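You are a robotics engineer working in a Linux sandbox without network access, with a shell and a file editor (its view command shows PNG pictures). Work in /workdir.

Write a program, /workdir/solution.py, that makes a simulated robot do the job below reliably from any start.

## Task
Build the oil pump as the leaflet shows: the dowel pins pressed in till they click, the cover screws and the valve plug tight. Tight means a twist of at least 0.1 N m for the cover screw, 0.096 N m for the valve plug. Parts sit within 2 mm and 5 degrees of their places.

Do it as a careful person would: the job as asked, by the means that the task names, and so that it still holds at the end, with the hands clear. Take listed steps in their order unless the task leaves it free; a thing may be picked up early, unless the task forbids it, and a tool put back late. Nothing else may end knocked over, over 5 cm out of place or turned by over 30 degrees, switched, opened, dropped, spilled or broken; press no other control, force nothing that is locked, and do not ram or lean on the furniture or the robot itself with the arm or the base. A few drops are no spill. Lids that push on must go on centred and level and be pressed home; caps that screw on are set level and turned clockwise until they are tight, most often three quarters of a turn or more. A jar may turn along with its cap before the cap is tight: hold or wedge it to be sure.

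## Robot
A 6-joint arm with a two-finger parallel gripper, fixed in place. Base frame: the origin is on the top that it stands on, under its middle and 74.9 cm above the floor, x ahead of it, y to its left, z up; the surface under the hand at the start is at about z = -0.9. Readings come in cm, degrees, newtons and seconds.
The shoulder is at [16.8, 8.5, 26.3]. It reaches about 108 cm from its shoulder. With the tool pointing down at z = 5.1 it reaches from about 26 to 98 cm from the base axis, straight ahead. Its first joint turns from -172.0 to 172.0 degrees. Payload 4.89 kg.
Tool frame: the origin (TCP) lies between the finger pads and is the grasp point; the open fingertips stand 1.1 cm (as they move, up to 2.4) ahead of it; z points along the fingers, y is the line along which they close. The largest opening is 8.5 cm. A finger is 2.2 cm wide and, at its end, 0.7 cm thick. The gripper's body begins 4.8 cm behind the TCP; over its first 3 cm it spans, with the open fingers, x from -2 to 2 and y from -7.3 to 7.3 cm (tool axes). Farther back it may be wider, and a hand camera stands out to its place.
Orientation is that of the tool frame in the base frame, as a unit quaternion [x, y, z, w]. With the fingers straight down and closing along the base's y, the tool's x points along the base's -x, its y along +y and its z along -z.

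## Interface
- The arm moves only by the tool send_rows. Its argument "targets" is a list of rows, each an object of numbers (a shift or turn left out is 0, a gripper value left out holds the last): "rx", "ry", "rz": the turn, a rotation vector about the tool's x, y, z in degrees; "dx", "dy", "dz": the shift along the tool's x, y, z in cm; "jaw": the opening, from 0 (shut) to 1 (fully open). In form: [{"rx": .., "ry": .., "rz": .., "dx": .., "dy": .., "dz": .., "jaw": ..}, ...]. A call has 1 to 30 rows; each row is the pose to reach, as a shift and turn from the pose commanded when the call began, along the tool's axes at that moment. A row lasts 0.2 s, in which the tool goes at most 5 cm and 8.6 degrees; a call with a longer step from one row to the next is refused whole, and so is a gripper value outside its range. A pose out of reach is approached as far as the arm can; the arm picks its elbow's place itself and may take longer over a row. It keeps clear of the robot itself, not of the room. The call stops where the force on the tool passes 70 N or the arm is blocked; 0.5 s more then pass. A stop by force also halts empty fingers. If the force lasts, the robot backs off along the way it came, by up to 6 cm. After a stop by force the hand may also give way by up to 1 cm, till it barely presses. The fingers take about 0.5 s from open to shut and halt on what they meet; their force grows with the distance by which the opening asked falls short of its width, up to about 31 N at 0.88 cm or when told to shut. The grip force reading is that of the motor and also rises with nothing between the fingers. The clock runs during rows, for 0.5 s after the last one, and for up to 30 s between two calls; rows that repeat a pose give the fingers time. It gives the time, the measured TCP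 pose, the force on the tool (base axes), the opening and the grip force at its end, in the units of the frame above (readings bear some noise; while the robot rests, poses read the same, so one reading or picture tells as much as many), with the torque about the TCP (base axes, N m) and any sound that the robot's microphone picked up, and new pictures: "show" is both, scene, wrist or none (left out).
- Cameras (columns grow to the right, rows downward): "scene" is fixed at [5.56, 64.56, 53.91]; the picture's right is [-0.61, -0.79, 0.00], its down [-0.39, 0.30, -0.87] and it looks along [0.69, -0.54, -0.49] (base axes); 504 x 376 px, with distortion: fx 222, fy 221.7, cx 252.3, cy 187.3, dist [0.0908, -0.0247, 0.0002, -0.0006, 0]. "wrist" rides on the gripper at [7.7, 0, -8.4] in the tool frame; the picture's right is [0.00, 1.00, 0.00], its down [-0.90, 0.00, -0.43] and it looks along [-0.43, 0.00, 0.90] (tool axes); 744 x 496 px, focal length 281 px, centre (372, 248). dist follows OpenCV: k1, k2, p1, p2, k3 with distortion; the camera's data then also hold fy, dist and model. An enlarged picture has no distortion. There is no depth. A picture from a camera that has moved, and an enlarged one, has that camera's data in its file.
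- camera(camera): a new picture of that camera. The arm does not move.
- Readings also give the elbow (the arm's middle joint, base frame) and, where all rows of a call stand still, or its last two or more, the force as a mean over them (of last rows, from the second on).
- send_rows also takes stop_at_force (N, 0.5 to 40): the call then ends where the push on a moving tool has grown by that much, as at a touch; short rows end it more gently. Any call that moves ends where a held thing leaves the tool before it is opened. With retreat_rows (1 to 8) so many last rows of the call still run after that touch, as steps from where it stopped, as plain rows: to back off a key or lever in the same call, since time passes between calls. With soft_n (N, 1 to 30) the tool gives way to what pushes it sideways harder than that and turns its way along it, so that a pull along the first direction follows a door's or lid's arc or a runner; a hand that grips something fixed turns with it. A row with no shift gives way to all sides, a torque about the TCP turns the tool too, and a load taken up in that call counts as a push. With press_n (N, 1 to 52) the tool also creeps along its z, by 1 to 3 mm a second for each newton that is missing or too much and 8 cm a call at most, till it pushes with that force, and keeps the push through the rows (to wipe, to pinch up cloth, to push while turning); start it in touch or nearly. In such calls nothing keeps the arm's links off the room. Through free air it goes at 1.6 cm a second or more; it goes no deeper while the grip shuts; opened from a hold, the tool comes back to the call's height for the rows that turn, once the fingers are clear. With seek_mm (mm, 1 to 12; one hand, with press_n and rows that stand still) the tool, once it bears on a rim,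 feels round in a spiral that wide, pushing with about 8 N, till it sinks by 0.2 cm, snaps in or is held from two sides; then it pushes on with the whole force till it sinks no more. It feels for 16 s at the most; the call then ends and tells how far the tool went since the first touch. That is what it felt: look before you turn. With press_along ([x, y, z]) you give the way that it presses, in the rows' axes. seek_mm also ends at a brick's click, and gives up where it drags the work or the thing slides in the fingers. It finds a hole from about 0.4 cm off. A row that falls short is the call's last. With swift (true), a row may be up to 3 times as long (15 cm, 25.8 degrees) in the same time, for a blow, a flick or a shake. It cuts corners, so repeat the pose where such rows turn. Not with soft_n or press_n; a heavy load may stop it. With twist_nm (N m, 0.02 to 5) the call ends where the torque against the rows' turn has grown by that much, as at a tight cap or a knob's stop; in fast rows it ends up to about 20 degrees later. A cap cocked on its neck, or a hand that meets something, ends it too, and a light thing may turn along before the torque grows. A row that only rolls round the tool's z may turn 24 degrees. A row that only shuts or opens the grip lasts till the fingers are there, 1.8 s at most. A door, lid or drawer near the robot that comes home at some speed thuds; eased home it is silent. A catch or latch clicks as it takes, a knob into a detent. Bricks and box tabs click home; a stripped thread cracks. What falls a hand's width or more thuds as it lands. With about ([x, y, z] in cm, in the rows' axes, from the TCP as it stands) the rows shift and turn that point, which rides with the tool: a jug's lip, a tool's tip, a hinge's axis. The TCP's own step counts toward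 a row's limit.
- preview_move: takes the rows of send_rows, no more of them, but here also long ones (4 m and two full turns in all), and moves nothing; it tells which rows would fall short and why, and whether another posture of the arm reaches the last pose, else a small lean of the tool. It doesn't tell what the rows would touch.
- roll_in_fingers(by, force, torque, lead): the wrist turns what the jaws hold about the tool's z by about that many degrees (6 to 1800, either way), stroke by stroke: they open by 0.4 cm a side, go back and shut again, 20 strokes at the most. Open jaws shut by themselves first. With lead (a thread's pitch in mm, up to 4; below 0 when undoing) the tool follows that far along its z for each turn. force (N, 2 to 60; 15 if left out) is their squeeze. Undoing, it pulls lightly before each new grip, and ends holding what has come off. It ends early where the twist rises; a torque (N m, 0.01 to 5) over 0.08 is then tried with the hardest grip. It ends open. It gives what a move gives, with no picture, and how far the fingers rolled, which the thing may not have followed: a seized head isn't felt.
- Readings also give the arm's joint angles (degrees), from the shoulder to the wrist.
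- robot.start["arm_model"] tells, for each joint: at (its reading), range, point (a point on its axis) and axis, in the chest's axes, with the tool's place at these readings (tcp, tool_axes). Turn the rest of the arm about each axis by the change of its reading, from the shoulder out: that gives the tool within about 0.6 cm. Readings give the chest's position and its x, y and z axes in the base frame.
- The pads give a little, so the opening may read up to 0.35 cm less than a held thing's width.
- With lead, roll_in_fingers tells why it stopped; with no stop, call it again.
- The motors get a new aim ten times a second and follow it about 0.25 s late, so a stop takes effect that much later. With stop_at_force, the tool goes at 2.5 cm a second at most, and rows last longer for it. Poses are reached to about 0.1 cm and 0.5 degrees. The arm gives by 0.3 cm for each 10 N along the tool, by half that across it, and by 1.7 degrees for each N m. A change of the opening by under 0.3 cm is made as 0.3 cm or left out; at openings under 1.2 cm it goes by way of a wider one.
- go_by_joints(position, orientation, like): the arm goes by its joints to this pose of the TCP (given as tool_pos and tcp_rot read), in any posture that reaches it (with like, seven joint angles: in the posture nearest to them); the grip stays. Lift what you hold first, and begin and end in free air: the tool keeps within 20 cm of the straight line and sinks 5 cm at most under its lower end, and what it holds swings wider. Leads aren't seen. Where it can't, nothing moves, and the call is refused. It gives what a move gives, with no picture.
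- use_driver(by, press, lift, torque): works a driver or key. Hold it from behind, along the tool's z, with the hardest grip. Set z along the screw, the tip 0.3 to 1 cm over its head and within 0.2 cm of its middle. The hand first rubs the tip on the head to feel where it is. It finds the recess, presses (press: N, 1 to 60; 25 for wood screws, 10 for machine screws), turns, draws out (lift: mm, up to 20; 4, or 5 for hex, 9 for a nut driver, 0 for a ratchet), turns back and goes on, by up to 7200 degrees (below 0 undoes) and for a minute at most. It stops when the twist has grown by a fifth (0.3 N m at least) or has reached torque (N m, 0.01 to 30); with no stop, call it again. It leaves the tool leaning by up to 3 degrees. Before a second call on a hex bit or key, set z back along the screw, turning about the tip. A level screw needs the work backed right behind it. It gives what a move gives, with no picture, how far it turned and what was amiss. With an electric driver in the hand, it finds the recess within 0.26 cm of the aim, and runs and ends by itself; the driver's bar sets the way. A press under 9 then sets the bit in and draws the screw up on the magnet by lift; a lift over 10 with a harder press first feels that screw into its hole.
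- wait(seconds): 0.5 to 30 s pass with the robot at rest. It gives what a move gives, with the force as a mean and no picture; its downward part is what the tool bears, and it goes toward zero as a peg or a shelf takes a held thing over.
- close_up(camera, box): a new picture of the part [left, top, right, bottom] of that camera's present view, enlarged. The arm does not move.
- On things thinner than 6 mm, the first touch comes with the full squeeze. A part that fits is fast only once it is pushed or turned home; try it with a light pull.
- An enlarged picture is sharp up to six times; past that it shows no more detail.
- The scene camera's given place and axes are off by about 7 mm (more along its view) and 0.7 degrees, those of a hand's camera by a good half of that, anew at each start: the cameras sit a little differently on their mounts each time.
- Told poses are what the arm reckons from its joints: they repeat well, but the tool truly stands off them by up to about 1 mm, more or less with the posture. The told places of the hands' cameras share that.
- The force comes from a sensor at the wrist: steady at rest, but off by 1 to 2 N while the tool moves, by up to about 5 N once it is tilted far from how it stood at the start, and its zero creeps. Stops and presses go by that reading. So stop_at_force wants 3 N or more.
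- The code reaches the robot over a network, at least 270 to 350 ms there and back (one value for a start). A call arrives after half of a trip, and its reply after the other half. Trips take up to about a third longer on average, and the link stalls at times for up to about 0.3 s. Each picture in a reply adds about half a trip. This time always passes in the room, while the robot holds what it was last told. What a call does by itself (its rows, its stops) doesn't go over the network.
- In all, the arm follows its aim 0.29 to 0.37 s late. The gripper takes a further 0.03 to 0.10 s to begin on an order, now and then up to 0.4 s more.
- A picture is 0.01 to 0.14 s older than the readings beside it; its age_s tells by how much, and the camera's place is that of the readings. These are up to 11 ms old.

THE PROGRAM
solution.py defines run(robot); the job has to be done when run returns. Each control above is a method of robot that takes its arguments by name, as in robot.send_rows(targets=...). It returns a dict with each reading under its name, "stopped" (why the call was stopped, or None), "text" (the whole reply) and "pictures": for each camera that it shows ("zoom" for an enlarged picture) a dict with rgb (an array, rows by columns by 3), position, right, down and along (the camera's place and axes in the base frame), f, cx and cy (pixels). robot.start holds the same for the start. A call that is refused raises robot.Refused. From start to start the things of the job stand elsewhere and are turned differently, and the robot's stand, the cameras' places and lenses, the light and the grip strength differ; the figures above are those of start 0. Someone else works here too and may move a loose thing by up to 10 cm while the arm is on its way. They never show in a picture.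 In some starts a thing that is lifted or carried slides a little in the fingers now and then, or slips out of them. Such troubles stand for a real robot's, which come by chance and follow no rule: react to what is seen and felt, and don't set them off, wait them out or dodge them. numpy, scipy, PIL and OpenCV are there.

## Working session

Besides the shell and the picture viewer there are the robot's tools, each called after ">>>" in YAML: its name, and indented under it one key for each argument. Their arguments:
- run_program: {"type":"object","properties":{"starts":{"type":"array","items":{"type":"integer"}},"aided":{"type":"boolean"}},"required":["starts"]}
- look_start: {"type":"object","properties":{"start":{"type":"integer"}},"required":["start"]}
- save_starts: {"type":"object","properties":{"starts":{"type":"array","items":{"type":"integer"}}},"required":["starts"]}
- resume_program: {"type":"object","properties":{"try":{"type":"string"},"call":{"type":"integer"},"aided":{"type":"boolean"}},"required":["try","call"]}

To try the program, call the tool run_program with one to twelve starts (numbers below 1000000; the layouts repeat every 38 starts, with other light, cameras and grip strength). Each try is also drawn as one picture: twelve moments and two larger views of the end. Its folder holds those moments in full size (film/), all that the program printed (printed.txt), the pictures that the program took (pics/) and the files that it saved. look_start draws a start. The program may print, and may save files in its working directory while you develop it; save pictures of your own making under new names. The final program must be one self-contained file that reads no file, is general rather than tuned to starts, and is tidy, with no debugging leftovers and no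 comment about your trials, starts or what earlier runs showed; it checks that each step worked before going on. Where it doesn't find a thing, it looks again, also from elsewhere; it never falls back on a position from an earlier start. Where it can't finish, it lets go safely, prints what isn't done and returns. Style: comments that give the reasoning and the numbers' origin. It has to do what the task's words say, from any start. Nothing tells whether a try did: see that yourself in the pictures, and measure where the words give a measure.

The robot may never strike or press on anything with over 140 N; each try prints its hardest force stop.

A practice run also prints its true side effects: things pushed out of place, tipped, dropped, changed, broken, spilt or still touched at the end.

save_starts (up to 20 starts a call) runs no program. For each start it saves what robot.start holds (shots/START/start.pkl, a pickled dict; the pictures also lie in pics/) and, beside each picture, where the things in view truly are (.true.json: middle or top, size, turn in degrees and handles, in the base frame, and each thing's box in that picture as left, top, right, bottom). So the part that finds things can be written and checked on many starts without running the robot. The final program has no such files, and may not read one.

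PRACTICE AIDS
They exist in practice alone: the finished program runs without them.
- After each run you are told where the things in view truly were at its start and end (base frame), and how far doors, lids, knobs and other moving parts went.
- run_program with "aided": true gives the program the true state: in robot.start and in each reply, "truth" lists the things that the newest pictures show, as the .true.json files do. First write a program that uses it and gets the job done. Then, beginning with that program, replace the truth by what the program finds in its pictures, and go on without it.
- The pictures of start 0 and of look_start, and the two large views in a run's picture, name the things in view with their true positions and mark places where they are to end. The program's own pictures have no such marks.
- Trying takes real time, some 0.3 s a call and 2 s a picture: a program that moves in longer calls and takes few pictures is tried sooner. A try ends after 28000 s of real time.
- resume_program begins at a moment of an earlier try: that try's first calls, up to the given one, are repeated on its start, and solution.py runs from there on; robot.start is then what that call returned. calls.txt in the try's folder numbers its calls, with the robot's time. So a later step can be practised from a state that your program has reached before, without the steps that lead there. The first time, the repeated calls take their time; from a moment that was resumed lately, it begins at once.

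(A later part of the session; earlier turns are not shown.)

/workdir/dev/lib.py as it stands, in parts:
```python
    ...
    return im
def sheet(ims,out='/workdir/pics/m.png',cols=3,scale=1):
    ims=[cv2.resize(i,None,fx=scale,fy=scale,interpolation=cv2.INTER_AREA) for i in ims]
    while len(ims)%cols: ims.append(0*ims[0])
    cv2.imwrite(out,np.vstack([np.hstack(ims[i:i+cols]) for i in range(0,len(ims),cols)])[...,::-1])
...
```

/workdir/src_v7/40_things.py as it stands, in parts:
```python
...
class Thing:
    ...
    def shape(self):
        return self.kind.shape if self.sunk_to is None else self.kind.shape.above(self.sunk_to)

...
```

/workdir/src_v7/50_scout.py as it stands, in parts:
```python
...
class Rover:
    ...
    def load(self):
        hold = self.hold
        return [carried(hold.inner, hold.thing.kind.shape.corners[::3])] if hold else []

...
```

>>> run_program:
  starts: [157703,179046,731379,901534,163106,559843,652942,260818,432793,741571,814809,971039]

```text
start 157703: the program ran to its end; ended at 2307 s after 1158 calls; force stops 0; side effects: none; picture: runs/060_start157703/film.png
truly, at the start (base frame, cm): outer rotor middle [38.9, -10.0, 3.3], turned -26.0 degrees; inner rotor middle [47.4, -8.2, 2.1], turned -45.0 degrees; pump cover middle [57.6, -12.0, 0.7], turned 38.0 degrees; relief plunger middle [43.5, -36.1, 0.2], turned -63.0 degrees; relief spring middle [83.5, -46.5, 0.3], turned 103.0 degrees; dowel pin middle [82.0, -42.5, -0.4], turned 19.0 degrees; cover screw middle [64.6, -54.7, -0.4], turned 126.0 degrees; cover screw middle [61.8, -64.9, -0.4], turned -133.0 degrees; cover screw middle [54.2, -39.2, -0.4], turned -94.0 degrees; valve plug middle [65.7, -50.6, 0.3], turned -117.0 degrees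; rotor block middle [41.5, -12.7, 0.7], turned -46.0 degrees
truly, at the end (base frame, cm): pump cover middle [54.3, -24.0, 6.7], turned -49.0 degrees; dowel pin middle [52.8, -20.9, 5.4], turned 115.0 degrees; dowel pin middle [57.2, -25.8, 5.4], turned 56.0 degrees; cover screw middle [54.3, -28.1, 5.2], turned -84.0 degrees; cover screw middle [50.2, -23.5, 5.2], turned 153.0 degrees; valve plug middle [59.3, -30.4, 6.3], turned -108.0 degrees; stubby screwdriver middle [79.0, -30.6, 4.9], turned 40.0 degrees; screwdriver stand middle [78.7, -30.8, 1.3], turned -54.0 degrees; screw block middle [70.0, -43.8, 0.1], turned -48.0 degrees; leaflet middle [87.0, -3.8, 12.5], turned -46.0 degrees; rotor block middle [41.5, -12.7, 0.7], turned -46.0 degrees
dowel pin 1: a move ended early: stopped in row 3: the held thing left the tool; the commanded pose is now the measured one
dowel pin 1: a move ended early: stopped in row 8: the held thing left the tool; the commanded pose is now the measured one
The pump is built.

start 179046: the program ran to its end; ended at 2310 s after 1007 calls; force stops 0; side effects: none; picture: runs/060_start179046/film.png
truly, at the start (base frame, cm): outer rotor middle [31.7, -10.9, 3.4], turned -16.0 degrees; inner rotor middle [38.5, -23.8, 2.2], turned -118.0 degrees; pump cover middle [42.9, 0.9, 0.8], turned 135.0 degrees; relief plunger middle [73.3, -31.6, 0.4], turned 34.0 degrees; relief spring middle [45.2, -32.3, 0.4], turned -163.0 degrees; dowel pin middle [54.6, -2.5, -0.2], turned -67.0 degrees; dowel pin middle [48.5, -15.4, 0.6], turned -135.0 degrees; cover screw middle [32.4, -34.4, -0.2], turned 141.0 degrees; cover screw middle [73.3, -53.2, -0.2], turned 2.0 degrees; cover screw middle [41.7,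 -29.8, -0.2], turned -41.0 degrees; valve plug middle [80.4, -20.0, 0.4], turned -172.0 degrees; stubby screwdriver middle [63.8, -15.6, 5.0], turned 26.0 degrees; screwdriver stand middle [63.5, -15.7, 1.5], turned -69.0 degrees; screw block middle [66.9, -38.9, 0.2], turned -38.0 degrees; rotor block middle [34.8, -13.1, 0.8], turned -36.0 degrees; leaflet middle [66.0, 7.9, 12.6], turned -43.0 degrees
truly, at the end (base frame, cm): pump cover middle [48.0, -22.1, 6.8], turned -38.0 degrees; dowel pin middle [46.0, -19.3, 5.5], turned 104.0 degrees; dowel pin middle [51.2, -23.3, 5.6], turned -97.0 degrees; cover screw middle [48.8, -26.1, 5.4], turned -140.0 degrees; cover screw middle [50.0, -19.5, 5.4], turned 8.0 degrees; cover screw middle [43.9, -22.3, 5.4], turned -76.0 degrees; valve plug middle [54.0, -27.5, 6.4], turned -158.0 degrees; stubby screwdriver middle [63.7, -15.6, 5.0], turned 26.0 degrees; screwdriver stand middle [63.4, -15.7, 1.5], turned -69.0 degrees; rotor block middle [34.8, -13.1, 0.8], turned -36.0 degrees; screw block middle [66.9, -38.9, 0.2], turned -38.0 degrees; leaflet middle [66.0, 7.9, 12.6], turned -43.0 degrees
dowel pin 1: the jaws did not close on the dowel pin
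The pump is built.

start 731379: the program ran to its end; ended at 1800 s after 858 calls; force stops 0; side effects: none; picture: runs/060_start731379/film.png
truly, at the start (base frame, cm): outer rotor middle [81.6, -7.3, 3.1], turned 144.0 degrees; inner rotor middle [54.4, -4.7, 1.9], turned 98.0 degrees; pump cover middle [64.3, -12.0, 0.5], turned -18.0 degrees; relief plunger middle [48.4, -10.6, 0.0], turned 149.0 degrees; relief spring middle [62.2, 24.8, 0.1], turned 0.0 degrees; dowel pin middle [67.0, 12.4, -0.6], turned -100.0 degrees; dowel pin middle [55.8, -8.9, -0.6], turned -70.0 degrees; cover screw middle [29.9, 8.3, -0.6], turned -133.0 degrees; cover screw middle [47.4, 6.6, -0.6], turned -89.0 degrees; cover screw middle [53.5, 26.4, -0.6], turned 132.0 degrees; valve plug middle [65.7, 17.3, 0.1], turned -51.0 degrees; leaflet middle [42.1, -26.8, 12.3], turned 142.0 degrees; stubby screwdriver middle [36.6, 3.1, 4.6], turned -134.0 degrees; screwdriver stand middle [36.9, 3.4, 1.1], turned 131.0 degrees
truly, at the end (base frame, cm): pump cover middle [62.7, 1.3, 6.5], turned 140.0 degrees; dowel pin middle [59.7, 2.7, 5.1], turned 141.0 degrees; dowel pin middle [64.7, -1.5, 5.1], turned -19.0 degrees; cover screw middle [60.7, -1.1, 5.0], turned -152.0 degrees; cover screw middle [66.9, 1.5, 5.0], turned -83.0 degrees; cover screw middle [62.1, 5.5, 5.0], turned 56.0 degrees; valve plug middle [56.9, 7.0, 6.1], turned -39.0 degrees; rotor block middle [79.5, -4.1, 0.5], turned 124.0 degrees; stubby screwdriver middle [36.5, 3.2, 4.6], turned -134.0 degrees; screw block middle [44.3, 18.7, -0.1], turned 140.0 degrees; screwdriver stand middle [36.8, 3.4, 1.1], turned 131.0 degrees; leaflet middle [42.1, -26.8, 12.3], turned 142.0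 degrees
The pump is built.

start 901534: the program ran to its end; ended at 2067 s after 996 calls; force stops 0; side effects: none; picture: runs/060_start901534/film.png
truly, at the start (base frame, cm): outer rotor middle [50.5, -64.1, 4.0], turned 108.0 degrees; inner rotor middle [57.2, -38.3, 2.8], turned -134.0 degrees; pump cover middle [30.5, -44.2, 1.4], turned -82.0 degrees; relief plunger middle [37.4, -37.7, 0.9], turned -158.0 degrees; relief spring middle [49.3, -1.5, 1.0], turned 73.0 degrees; dowel pin middle [43.6, -35.8, 1.1], turned -176.0 degrees; cover screw middle [36.4, -9.8, 0.3], turned 169.0 degrees; cover screw middle [28.8, -35.0, 0.3], turned 103.0 degrees; cover screw middle [32.1, 1.7, 0.3], turned 84.0 degrees; valve plug middle [57.9, -30.3, 1.0], turned -14.0 degrees; leaflet middle [9.9, -36.3, 13.2], turned 78.0 degrees; stubby screwdriver middle [32.1, -26.8, 5.6], turned 176.0 degrees; screwdriver stand middle [32.5, -26.8, 2.0], turned 81.0 degrees; rotor block middle [50.6, -60.3, 1.4], turned 88.0 degrees
truly, at the end (base frame, cm): pump cover middle [44.8, -42.2, 7.4], turned 91.0 degrees; cover screw middle [47.6, -39.0, 5.9], turned -25.0 degrees; valve plug middle [45.3, -34.1, 7.0], turned -29.0 degrees; stubby screwdriver middle [32.1, -26.7, 5.6], turned 177.0 degrees; rotor block middle [50.6, -60.3, 1.4], turned 88.0 degrees; screwdriver stand middle [32.5, -26.7, 2.0], turned 81.0 degrees; screw block middle [45.9, -16.9, 0.8], turned 91.0 degrees; leaflet middle [9.9, -36.3, 13.2], turned 78.0 degrees
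The pump is built.

start 163106: the program ran to its end; ended at 1913 s after 886 calls; force stops 0; side effects: none; picture: runs/060_start163106/film.png
truly, at the start (base frame, cm): outer rotor middle [86.6, -9.5, 3.1], turned 156.0 degrees; inner rotor middle [80.0, -21.6, 1.9], turned -130.0 degrees; pump cover middle [59.7, -14.6, 0.5], turned 129.0 degrees; relief plunger middle [58.0, 0.6, 0.8], turned -69.0 degrees; relief spring middle [53.9, -8.0, 0.1], turned -38.0 degrees; dowel pin middle [67.4, 7.8, -0.6], turned -29.0 degrees; dowel pin middle [59.9, 21.4, -0.6], turned 82.0 degrees; cover screw middle [69.2, 14.7, -0.6], turned -47.0 degrees; cover screw middle [53.2, 36.7, -0.6], turned 80.0 degrees; cover screw middle [28.1, 21.2, -0.6], turned -146.0 degrees; valve plug middle [56.7, 25.7, 0.1], turned 55.0 degrees; screw block middle [45.6, 16.6, -0.1], turned 140.0 degrees; stubby screwdriver middle [39.2, 4.7, 4.6], turned -138.0 degrees; screwdriver stand middle [39.5, 4.9, 1.1], turned 127.0 degrees
truly, at the end (base frame, cm): pump cover middle [64.0, -0.8, 6.5], turned 140.0 degrees; dowel pin middle [66.0, -3.5, 5.1], turned -64.0 degrees; dowel pin middle [60.9, 0.6, 5.1], turned 127.0 degrees; cover screw middle [68.2, -0.6, 5.0], turned 12.0 degrees; cover screw middle [63.4, 3.4, 5.0], turned 96.0 degrees; cover screw middle [62.0, -3.2, 5.0], turned -116.0 degrees; valve plug middle [58.2, 4.9, 6.1], turned 140.0 degrees; stubby screwdriver middle [39.2, 4.7, 4.6], turned -144.0 degrees; rotor block middle [83.9, -6.9, 0.5], turned 136.0 degrees; screw block middle [45.6, 16.6, -0.1], turned 140.0 degrees; screwdriver stand middle [39.4, 5.0, 1.1], turned 127.0 degrees
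The pump is built.

start 559843: the program ran to its end; ended at 2083 s after 1018 calls; force stops 0; side effects: none; picture: runs/060_start559843/film.png
truly, at the start (base frame, cm): outer rotor middle [81.5, -27.2, 3.5], turned 133.0 degrees; inner rotor middle [70.8, -38.5, 2.3], turned -39.0 degrees; pump cover middle [61.3, -28.5, 0.9], turned -78.0 degrees; relief plunger middle [60.0, -8.0, 1.3], turned -148.0 degrees; relief spring middle [53.3, 16.7, 0.5], turned -75.0 degrees; dowel pin middle [49.7, -13.6, -0.1], turned -118.0 degrees; cover screw middle [56.6, -1.0, 0.3], turned 91.0 degrees; cover screw middle [38.8, 5.1, -0.1], turned -40.0 degrees; valve plug middle [53.7, -15.9, 0.5], turned -51.0 degrees; leaflet middle [34.4, -32.5, 12.7], turned 146.0 degrees
truly, at the end (base frame, cm): pump cover middle [64.5, -10.3, 6.9], turned 131.0 degrees; dowel pin middle [61.7, -8.5, 5.6], turned 56.0 degrees; dowel pin middle [66.0, -13.4, 5.7], turned -72.0 degrees; cover screw middle [62.2, -12.4, 5.5], turned 70.0 degrees; cover screw middle [68.7, -10.8, 5.5], turned -90.0 degrees; cover screw middle [64.6, -6.2, 5.5], turned 5.0 degrees; valve plug middle [59.7, -3.9, 6.5], turned -49.0 degrees; stubby screwdriver middle [44.3, -4.8, 5.1], turned -132.0 degrees; screwdriver stand middle [44.6, -4.5, 1.6], turned 133.0 degrees; screw block middle [49.1, 9.8, 0.3], turned 131.0 degrees; rotor block middle [80.0, -23.7, 0.9], turned 113.0 degrees
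setting cover screw 1: the jaws did not close on the cover screw
the relief plunger: the jaws did not close on the relief plunger
The pump is built.

start 652942: the program ran to its end; ended at 1910 s after 1007 calls; force stops 0; side effects: none; picture: runs/060_start652942/film.png
truly, at the start (base frame, cm): outer rotor middle [33.2, -82.3, 4.0], turned 95.0 degrees; inner rotor middle [36.9, -44.8, 2.5], turned -45.0 degrees; pump cover middle [19.6, -68.9, 1.4], turned -75.0 degrees; relief plunger middle [54.3, -51.1, 0.9], turned -177.0 degrees; relief spring middle [53.4, -58.8, 1.0], turned 113.0 degrees; dowel pin middle [29.3, -55.6, 0.3], turned 104.0 degrees; dowel pin middle [49.3, -55.5, 0.3], turned -124.0 degrees; cover screw middle [49.1, -61.3, 0.3], turned 94.0 degrees; cover screw middle [25.0, -31.4, 0.3], turned -178.0 degrees; cover screw middle [20.3, -58.9, 0.3], turned 75.0 degrees; valve plug middle [56.8, -36.9, 1.0], turned 97.0 degrees; screw block middle [42.0, -34.0, 0.8], turned 84.0 degrees; stubby screwdriver middle [23.6, -39.8, 5.5], turned -141.0 degrees; screwdriver stand middle [23.9, -39.6, 2.0], turned 124.0 degrees
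truly, at the end (base frame, cm): pump cover middle [37.9, -59.0, 7.4], turned 85.0 degrees; dowel pin middle [36.7, -62.2, 6.1], turned 155.0 degrees; dowel pin middle [37.4, -55.7, 6.1], turned 132.0 degrees; cover screw middle [41.0, -56.2, 5.9], turned -50.0 degrees; cover screw middle [34.8, -58.7, 5.9], turned 126.0 degrees; cover screw middle [40.4, -62.4, 5.9], turned 167.0 degrees; valve plug middle [39.3, -51.0, 7.0], turned 84.0 degrees; stubby screwdriver middle [23.6, -39.7, 5.5], turned -138.0 degrees; rotor block middle [34.1, -78.6, 1.4], turned 75.0 degrees; screw block middle [42.0, -34.0, 0.8], turned 84.0 degrees; screwdriver stand middle [23.9, -39.4, 2.0], turned 124.0 degrees
dowel pin 2: the dowel pin is no longer seen in its place
The pump is built.

start 260818: the program ran to its end; ended at 2198 s after 1015 calls; force stops 0; side effects: none; picture: runs/060_start260818/film.png
truly, at the start (base frame, cm): outer rotor middle [70.5, -17.6, 3.2], turned 137.0 degrees; inner rotor middle [65.8, 2.3, 2.0], turned -10.0 degrees; pump cover middle [58.9, -29.1, 0.6], turned -140.0 degrees; relief plunger middle [56.3, 9.7, 0.2], turned -130.0 degrees; relief spring middle [27.3, 23.4, 0.2], turned -130.0 degrees; dowel pin middle [72.3, 7.8, -0.4], turned 0.0 degrees; dowel pin middle [50.3, 14.0, -0.4], turned 6.0 degrees; cover screw middle [52.1, 22.9, -0.4], turned 101.0 degrees; cover screw middle [40.7, 2.9, -0.4], turned -156.0 degrees; cover screw middle [60.1, 16.5, -0.4], turned 130.0 degrees; valve plug middle [43.6, 24.8, 0.2], turned 77.0 degrees; stubby screwdriver middle [39.2, -11.4, 4.8], turned -124.0 degrees; screwdriver stand middle [39.4, -11.1, 1.3], turned 142.0 degrees; screw block middle [38.7, 15.9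, 0.0], turned 134.0 degrees; rotor block middle [68.7, -14.2, 0.6], turned 117.0 degrees; leaflet middle [28.5, -29.8, 12.4], turned 128.0 degrees
truly, at the end (base frame, cm): pump cover middle [55.2, -3.4, 6.6], turned 134.0 degrees; dowel pin middle [52.2, -1.7, 5.3], turned 125.0 degrees; dowel pin middle [56.7, -6.4, 5.3], turned -70.0 degrees; cover screw middle [52.8, -5.6, 5.1], turned 49.0 degrees; cover screw middle [54.9, 0.7, 5.1], turned 12.0 degrees; cover screw middle [59.2, -3.8, 5.1], turned 25.0 degrees; valve plug middle [49.9, 2.8, 6.2], turned 74.0 degrees; stubby screwdriver middle [39.4, -10.6, 4.8], turned 57.0 degrees; rotor block middle [68.7, -14.2, 0.6], turned 117.0 degrees; screwdriver stand middle [39.1, -10.9, 1.3], turned 142.0 degrees; screw block middle [38.7, 15.9, 0.0], turned 134.0 degrees
the outer rotor: a move ended early: stopped in row 5: the held thing left the tool; the commanded pose is now the measured one
tightening the cover screws: a move ended early: stopped in row 5: the held thing left the tool; the commanded pose is now the measured one
The pump is built.

start 432793: the program ran to its end; ended at 1987 s after 870 calls; force stops 0; side effects: none; picture: runs/060_start432793/film.png
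truly, at the start (base frame, cm): outer rotor middle [60.7, -70.9, 3.2], turned 121.0 degrees; inner rotor middle [41.6, -42.6, 2.0], turned 170.0 degrees; pump cover middle [46.5, -70.3, 0.6], turned -21.0 degrees; relief plunger middle [44.3, -7.6, 0.1], turned 65.0 degrees; relief spring middle [65.5, -45.1, 0.2], turned 53.0 degrees; dowel pin middle [61.8, -23.8, -0.5], turned -100.0 degrees; dowel pin middle [40.8, -35.9, -0.5], turned -17.0 degrees; cover screw middle [55.0, -49.5, 0.3], turned 55.0 degrees; cover screw middle [69.0, -39.2, -0.5], turned 82.0 degrees; screw block middle [48.3, -23.6, 0.0], turned 95.0 degrees; stubby screwdriver middle [32.2, -37.8, 4.7], turned -179.0 degrees; screwdriver stand middle [32.6, -37.8, 1.2], turned 86.0 degrees
truly, at the end (base frame, cm): pump cover middle [49.0, -48.9, 6.6], turned 95.0 degrees; dowel pin middle [48.4, -52.2, 5.3], turned -143.0 degrees; dowel pin middle [47.8, -45.7, 5.3], turned 107.0 degrees; cover screw middle [45.8, -49.2, 5.1], turned -155.0 degrees; cover screw middle [52.0, -51.7, 5.1], turned 12.0 degrees; cover screw middle [51.5, -45.5, 5.1], turned 29.0 degrees; valve plug middle [48.8, -40.8, 6.2], turned 95.0 degrees; stubby screwdriver middle [32.2, -37.8, 4.7], turned -179.0 degrees; screwdriver stand middle [32.6, -37.8, 1.2], turned 86.0 degrees; screw block middle [48.3, -23.6, 0.0], turned 95.0 degrees; rotor block middle [60.0, -67.2, 0.6], turned 101.0 degrees; leaflet middle [15.3, -42.4, 12.4], turned 96.0 degrees
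The pump is built.

start 741571: the program ran to its end; ended at 1911 s after 893 calls; force stops 0; side effects: none; picture: runs/060_start741571/film.png
truly, at the start (base frame, cm): outer rotor middle [81.2, -27.8, 4.0], turned 161.0 degrees; inner rotor middle [51.0, -21.8, 2.8], turned -93.0 degrees; pump cover middle [67.2, -39.0, 1.3], turned -143.0 degrees; relief plunger middle [32.6, -4.0, 0.9], turned 143.0 degrees; relief spring middle [44.2, -18.4, 0.9], turned -158.0 degrees; dowel pin middle [47.8, 24.9, 0.3], turned 95.0 degrees; cover screw middle [81.6, 0.6, 0.3], turned 20.0 degrees; cover screw middle [58.8, 3.7, 0.3], turned 138.0 degrees; valve plug middle [62.7, 19.0, 0.9], turned -118.0 degrees; stubby screwdriver middle [39.7, -9.0, 5.5], turned -124.0 degrees; screwdriver stand middle [39.9, -8.7, 2.0], turned 141.0 degrees; leaflet middle [31.7, -29.0, 13.2], turned 127.0 degrees; screw block middle [44.9, 7.9, 0.7], turned 132.0 degrees; rotor block middle [78.2, -25.4, 1.3], turned 141.0 degrees
truly, at the end (base frame, cm): pump cover middle [60.5, -12.1, 7.3], turned 132.0 degrees; dowel pin middle [62.0, -15.1, 6.1], turned -85.0 degrees; dowel pin middle [57.7, -10.2, 6.0], turned 125.0 degrees; cover screw middle [58.1, -14.2, 5.9], turned 154.0 degrees; cover screw middle [64.7, -12.5, 5.9], turned -62.0 degrees; cover screw middle [60.5, -7.9, 5.9], turned 10.0 degrees; valve plug middle [55.6, -5.6, 7.0], turned -109.0 degrees; stubby screwdriver middle [39.6, -9.0, 5.5], turned -130.0 degrees; screwdriver stand middle [39.8, -8.7, 2.0], turned 141.0 degrees; screw block middle [44.9, 7.9, 0.7], turned 132.0 degrees; rotor block middle [78.2, -25.4, 1.3], turned 141.0 degrees; leaflet middle [31.7, -29.0, 13.2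], turned 127.0 degrees
The pump is built.

start 814809: the program ran to its end; ended at 2345 s after 1023 calls; force stops 0; side effects: none; picture: runs/060_start814809/film.png
truly, at the start (base frame, cm): outer rotor middle [72.9, -20.6, 3.6], turned -157.0 degrees; inner rotor middle [59.7, -32.7, 2.4], turned -87.0 degrees; pump cover middle [74.6, -37.9, 1.0], turned 156.0 degrees; relief plunger middle [43.6, -23.7, 1.3], turned -16.0 degrees; relief spring middle [35.3, -20.2, 0.1], turned -94.0 degrees; dowel pin middle [50.7, -11.0, -0.1], turned -82.0 degrees; dowel pin middle [55.5, -20.4, 0.7], turned -171.0 degrees; cover screw middle [39.6, -3.3, -0.1], turned -103.0 degrees; cover screw middle [46.1, -33.3, -0.1], turned -35.0 degrees; cover screw middle [36.0, -24.6, 0.4], turned 169.0 degrees; valve plug middle [21.6, -33.3, 0.6], turned -42.0 degrees; rotor block middle [69.1, -20.9, 1.0], turned -177.0 degrees; stubby screwdriver middle [34.4, -40.2, 5.1], turned -92.0 degrees; screwdriver stand middle [34.4, -39.8, 1.6], turned 173.0 degrees; leaflet middle [37.3, -58.2, 12.8], turned 174.0 degrees
truly, at the end (base frame, cm): pump cover middle [48.5, -22.5, 7.0], turned 176.0 degrees; dowel pin middle [45.2, -23.1, 5.7], turned -136.0 degrees; dowel pin middle [51.7, -23.5, 5.6], turned -5.0 degrees; cover screw middle [51.8, -19.8, 5.5], turned -78.0 degrees; cover screw middle [45.6, -19.4, 5.5], turned 59.0 degrees; cover screw middle [48.3, -25.6, 5.5], turned -179.0 degrees; valve plug middle [40.5, -21.3, 6.6], turned -4.0 degrees; stubby screwdriver middle [34.5, -40.2, 5.1], turned -92.0 degrees; screwdriver stand middle [34.5, -39.8, 1.6], turned 173.0 degrees; rotor block middle [69.1, -20.9, 1.0], turned -177.0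 degrees; screw block middle [23.4, -19.2, 0.4], turned 176.0 degrees; leaflet middle [37.3, -58.2, 12.8], turned 174.0 degrees
setting cover screw 3: a move ended early: out of reach
the relief plunger: the relief plunger cannot be seated as it is held
The pump is built.

start 971039: the program ran to its end; ended at 2042 s after 900 calls; force stops 0; side effects: none; picture: runs/060_start971039/film.png
truly, at the start (base frame, cm): outer rotor middle [31.6, -13.8, 3.6], turned 1.0 degrees; inner rotor middle [45.1, -15.8, 2.4], turned -159.0 degrees; pump cover middle [42.3, 2.8, 1.0], turned 161.0 degrees; relief plunger middle [52.0, 8.6, 0.5], turned 46.0 degrees; relief spring middle [56.5, -14.3, 0.1], turned -174.0 degrees; dowel pin middle [91.3, 10.9, -0.1], turned -144.0 degrees; cover screw middle [78.5, -18.2, -0.1], turned -94.0 degrees; cover screw middle [62.2, -19.7, -0.1], turned -29.0 degrees; cover screw middle [59.2, -14.8, -0.1], turned -138.0 degrees; valve plug middle [90.9, 1.2, 0.6], turned -123.0 degrees; leaflet middle [43.5, 29.2, 12.8], turned 11.0 degrees; stubby screwdriver middle [64.7, 12.2, 5.1], turned 81.0 degrees; screwdriver stand middle [64.6, 11.8, 1.6], turned -13.0 degrees; rotor block middle [35.2, -15.0, 1.0], turned -19.0 degrees
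truly, at the end (base frame, cm): pump cover middle [51.7, -6.1, 7.0], turned 7.0 degrees; dowel pin middle [54.8, -4.9, 5.6], turned 55.0 degrees; dowel pin middle [48.3, -5.6, 5.7], turned 137.0 degrees; cover screw middle [55.0, -8.6, 5.5], turned -33.0 degrees; cover screw middle [51.3, -3.0, 5.5], turned 19.0 degrees; cover screw middle [48.8, -9.2, 5.5], turned -19.0 degrees; valve plug middle [59.7, -5.8, 6.6], turned -114.0 degrees; stubby screwdriver middle [64.6, 12.2, 5.1], turned 81.0 degrees; screw block middle [76.9, -5.0, 0.4], turned 6.0 degrees; screwdriver stand middle [64.5, 11.9, 1.6], turned -13.0 degrees; rotor block middle [35.2, -15.0, 1.0], turned -19.0 degrees; leaflet middle [43.5, 29.2, 12.8], turned 11.0 degrees
The pump is built.
```

```bash
cd /workdir && python3 - <<'E'
import cv2,glob,numpy as np,os,json
out=[]
for r in sorted(glob.glob('runs/060_*')):
    im=cv2.imread(r+'/film.png'); h,w=im.shape[:2]
    o=cv2.resize(im[600:,640:],(512,320)); cv2.putText(o,r[14:],(5,310),0,.8,(0,0,255),2); out.append(o)
cv2.imwrite('pics/m.png',np.vstack([np.hstack(out[i:i+3]) for i in range(0,12,3)]))
E
ls runs/060_start901534/pics | sort -n | tail -45 | tr '\n' ' '; grep -c use_driver runs/060_*/calls.txt
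```

```text
921_zoom.png 924_zoom.json 924_zoom.png 927_zoom.json 927_zoom.png 930_zoom.json 930_zoom.png 933_zoom.json 933_zoom.png 936_zoom.json 936_zoom.png 942_zoom.json 942_zoom.png 949_zoom.json 949_zoom.png 956_zoom.json 956_zoom.png 959_zoom.json 959_zoom.png 962_zoom.json 962_zoom.png 965_zoom.json 965_zoom.png 968_zoom.json 968_zoom.png 971_zoom.json 971_zoom.png 977_zoom.json 977_zoom.png 985_zoom.json 985_zoom.png 992_zoom.json 992_zoom.png 995_zoom.json 995_zoom.png 999_zoom.json 999_zoom.png 1003_zoom.json 1003_zoom.png 1055_zoom.json 1055_zoom.png 1058_zoom.json 1058_zoom.png 1061_zoom.json 1061_zoom.png runs/060_start157703/calls.txt:11
runs/060_start163106/calls.txt:10
runs/060_start179046/calls.txt:15
runs/060_start260818/calls.txt:11
runs/060_start432793/calls.txt:12
runs/060_start559843/calls.txt:11
runs/060_start652942/calls.txt:10
runs/060_start731379/calls.txt:9
runs/060_start741571/calls.txt:10
runs/060_start814809/calls.txt:14
runs/060_start901534/calls.txt:12
runs/060_start971039/calls.txt:13
```

View /workdir/pics/m.png

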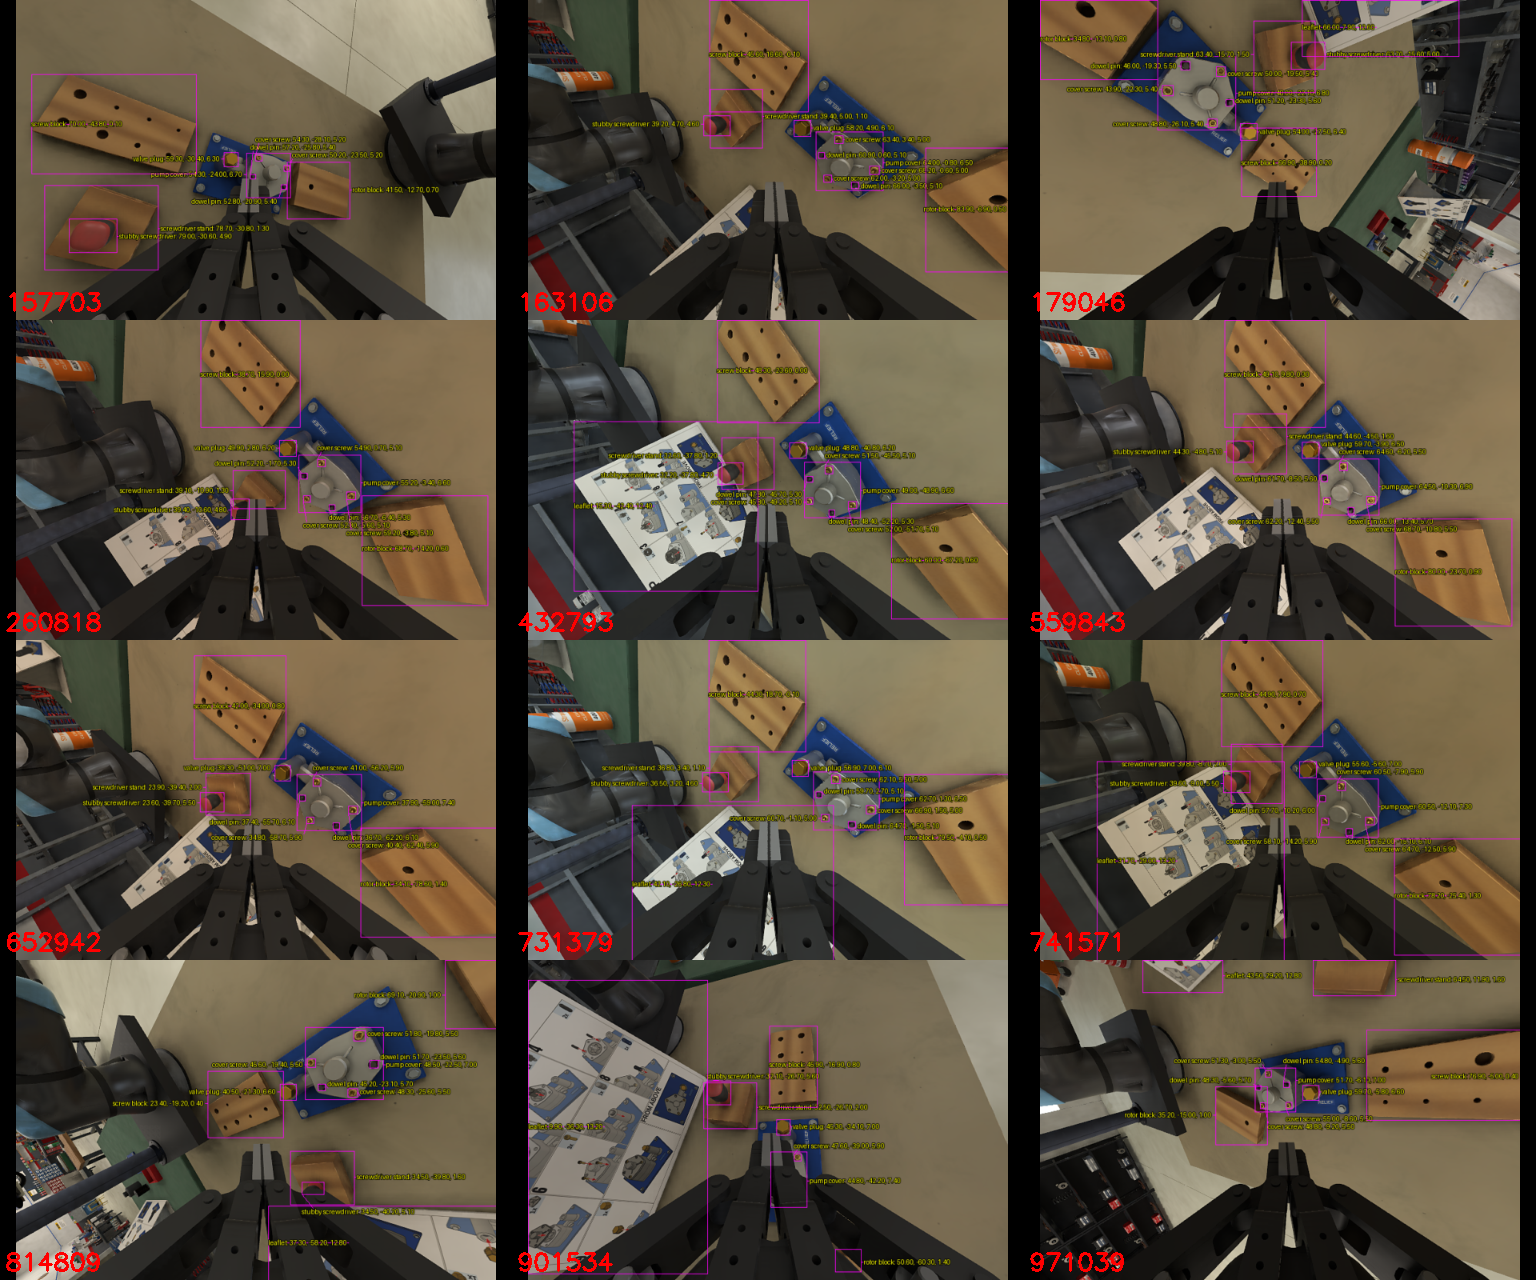

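```bash
cd /workdir && python3 - <<'E'
import cv2,glob,numpy as np,os,json
out=[]
for s,c in (('901534',(44.8,-42.2,6.8)),('157703',(54.3,-24.0,6.1))):
    fs=sorted(glob.glob(f'runs/060_start{s}/pics/*_zoom.png'),key=lambda f:int(os.path.basename(f).split('_')[0]))
    sel=[]
    for f in fs:
        p=json.load(open(f[:-4]+'.json')); e=np.array(p['position']); R=np.array([p['right'],p['down'],p['along']])
        d=R.T@np.array([(372-p['cx'])/p['f'],(248-p['cy'])/p['f'],1]); q=e+d*(c[2]-e[2])/d[2]
        if np.hypot(q[0]-c[0],q[1]-c[1])<5: sel.append(f)
    for f in sel[-9:][::3]+sel[-9:][1::3][:0]+fs[-1:]:
        o=cv2.resize(cv2.imread(f),(372,248)); cv2.putText(o,s+' '+os.path.basename(f),(5,240),0,.5,(0,0,255),1); out.append(o)
cv2.imwrite('pics/m.png',np.vstack([np.hstack(out[i:i+4]) for i in range(0,8,4)]))
E
```

```text
(no output)
```

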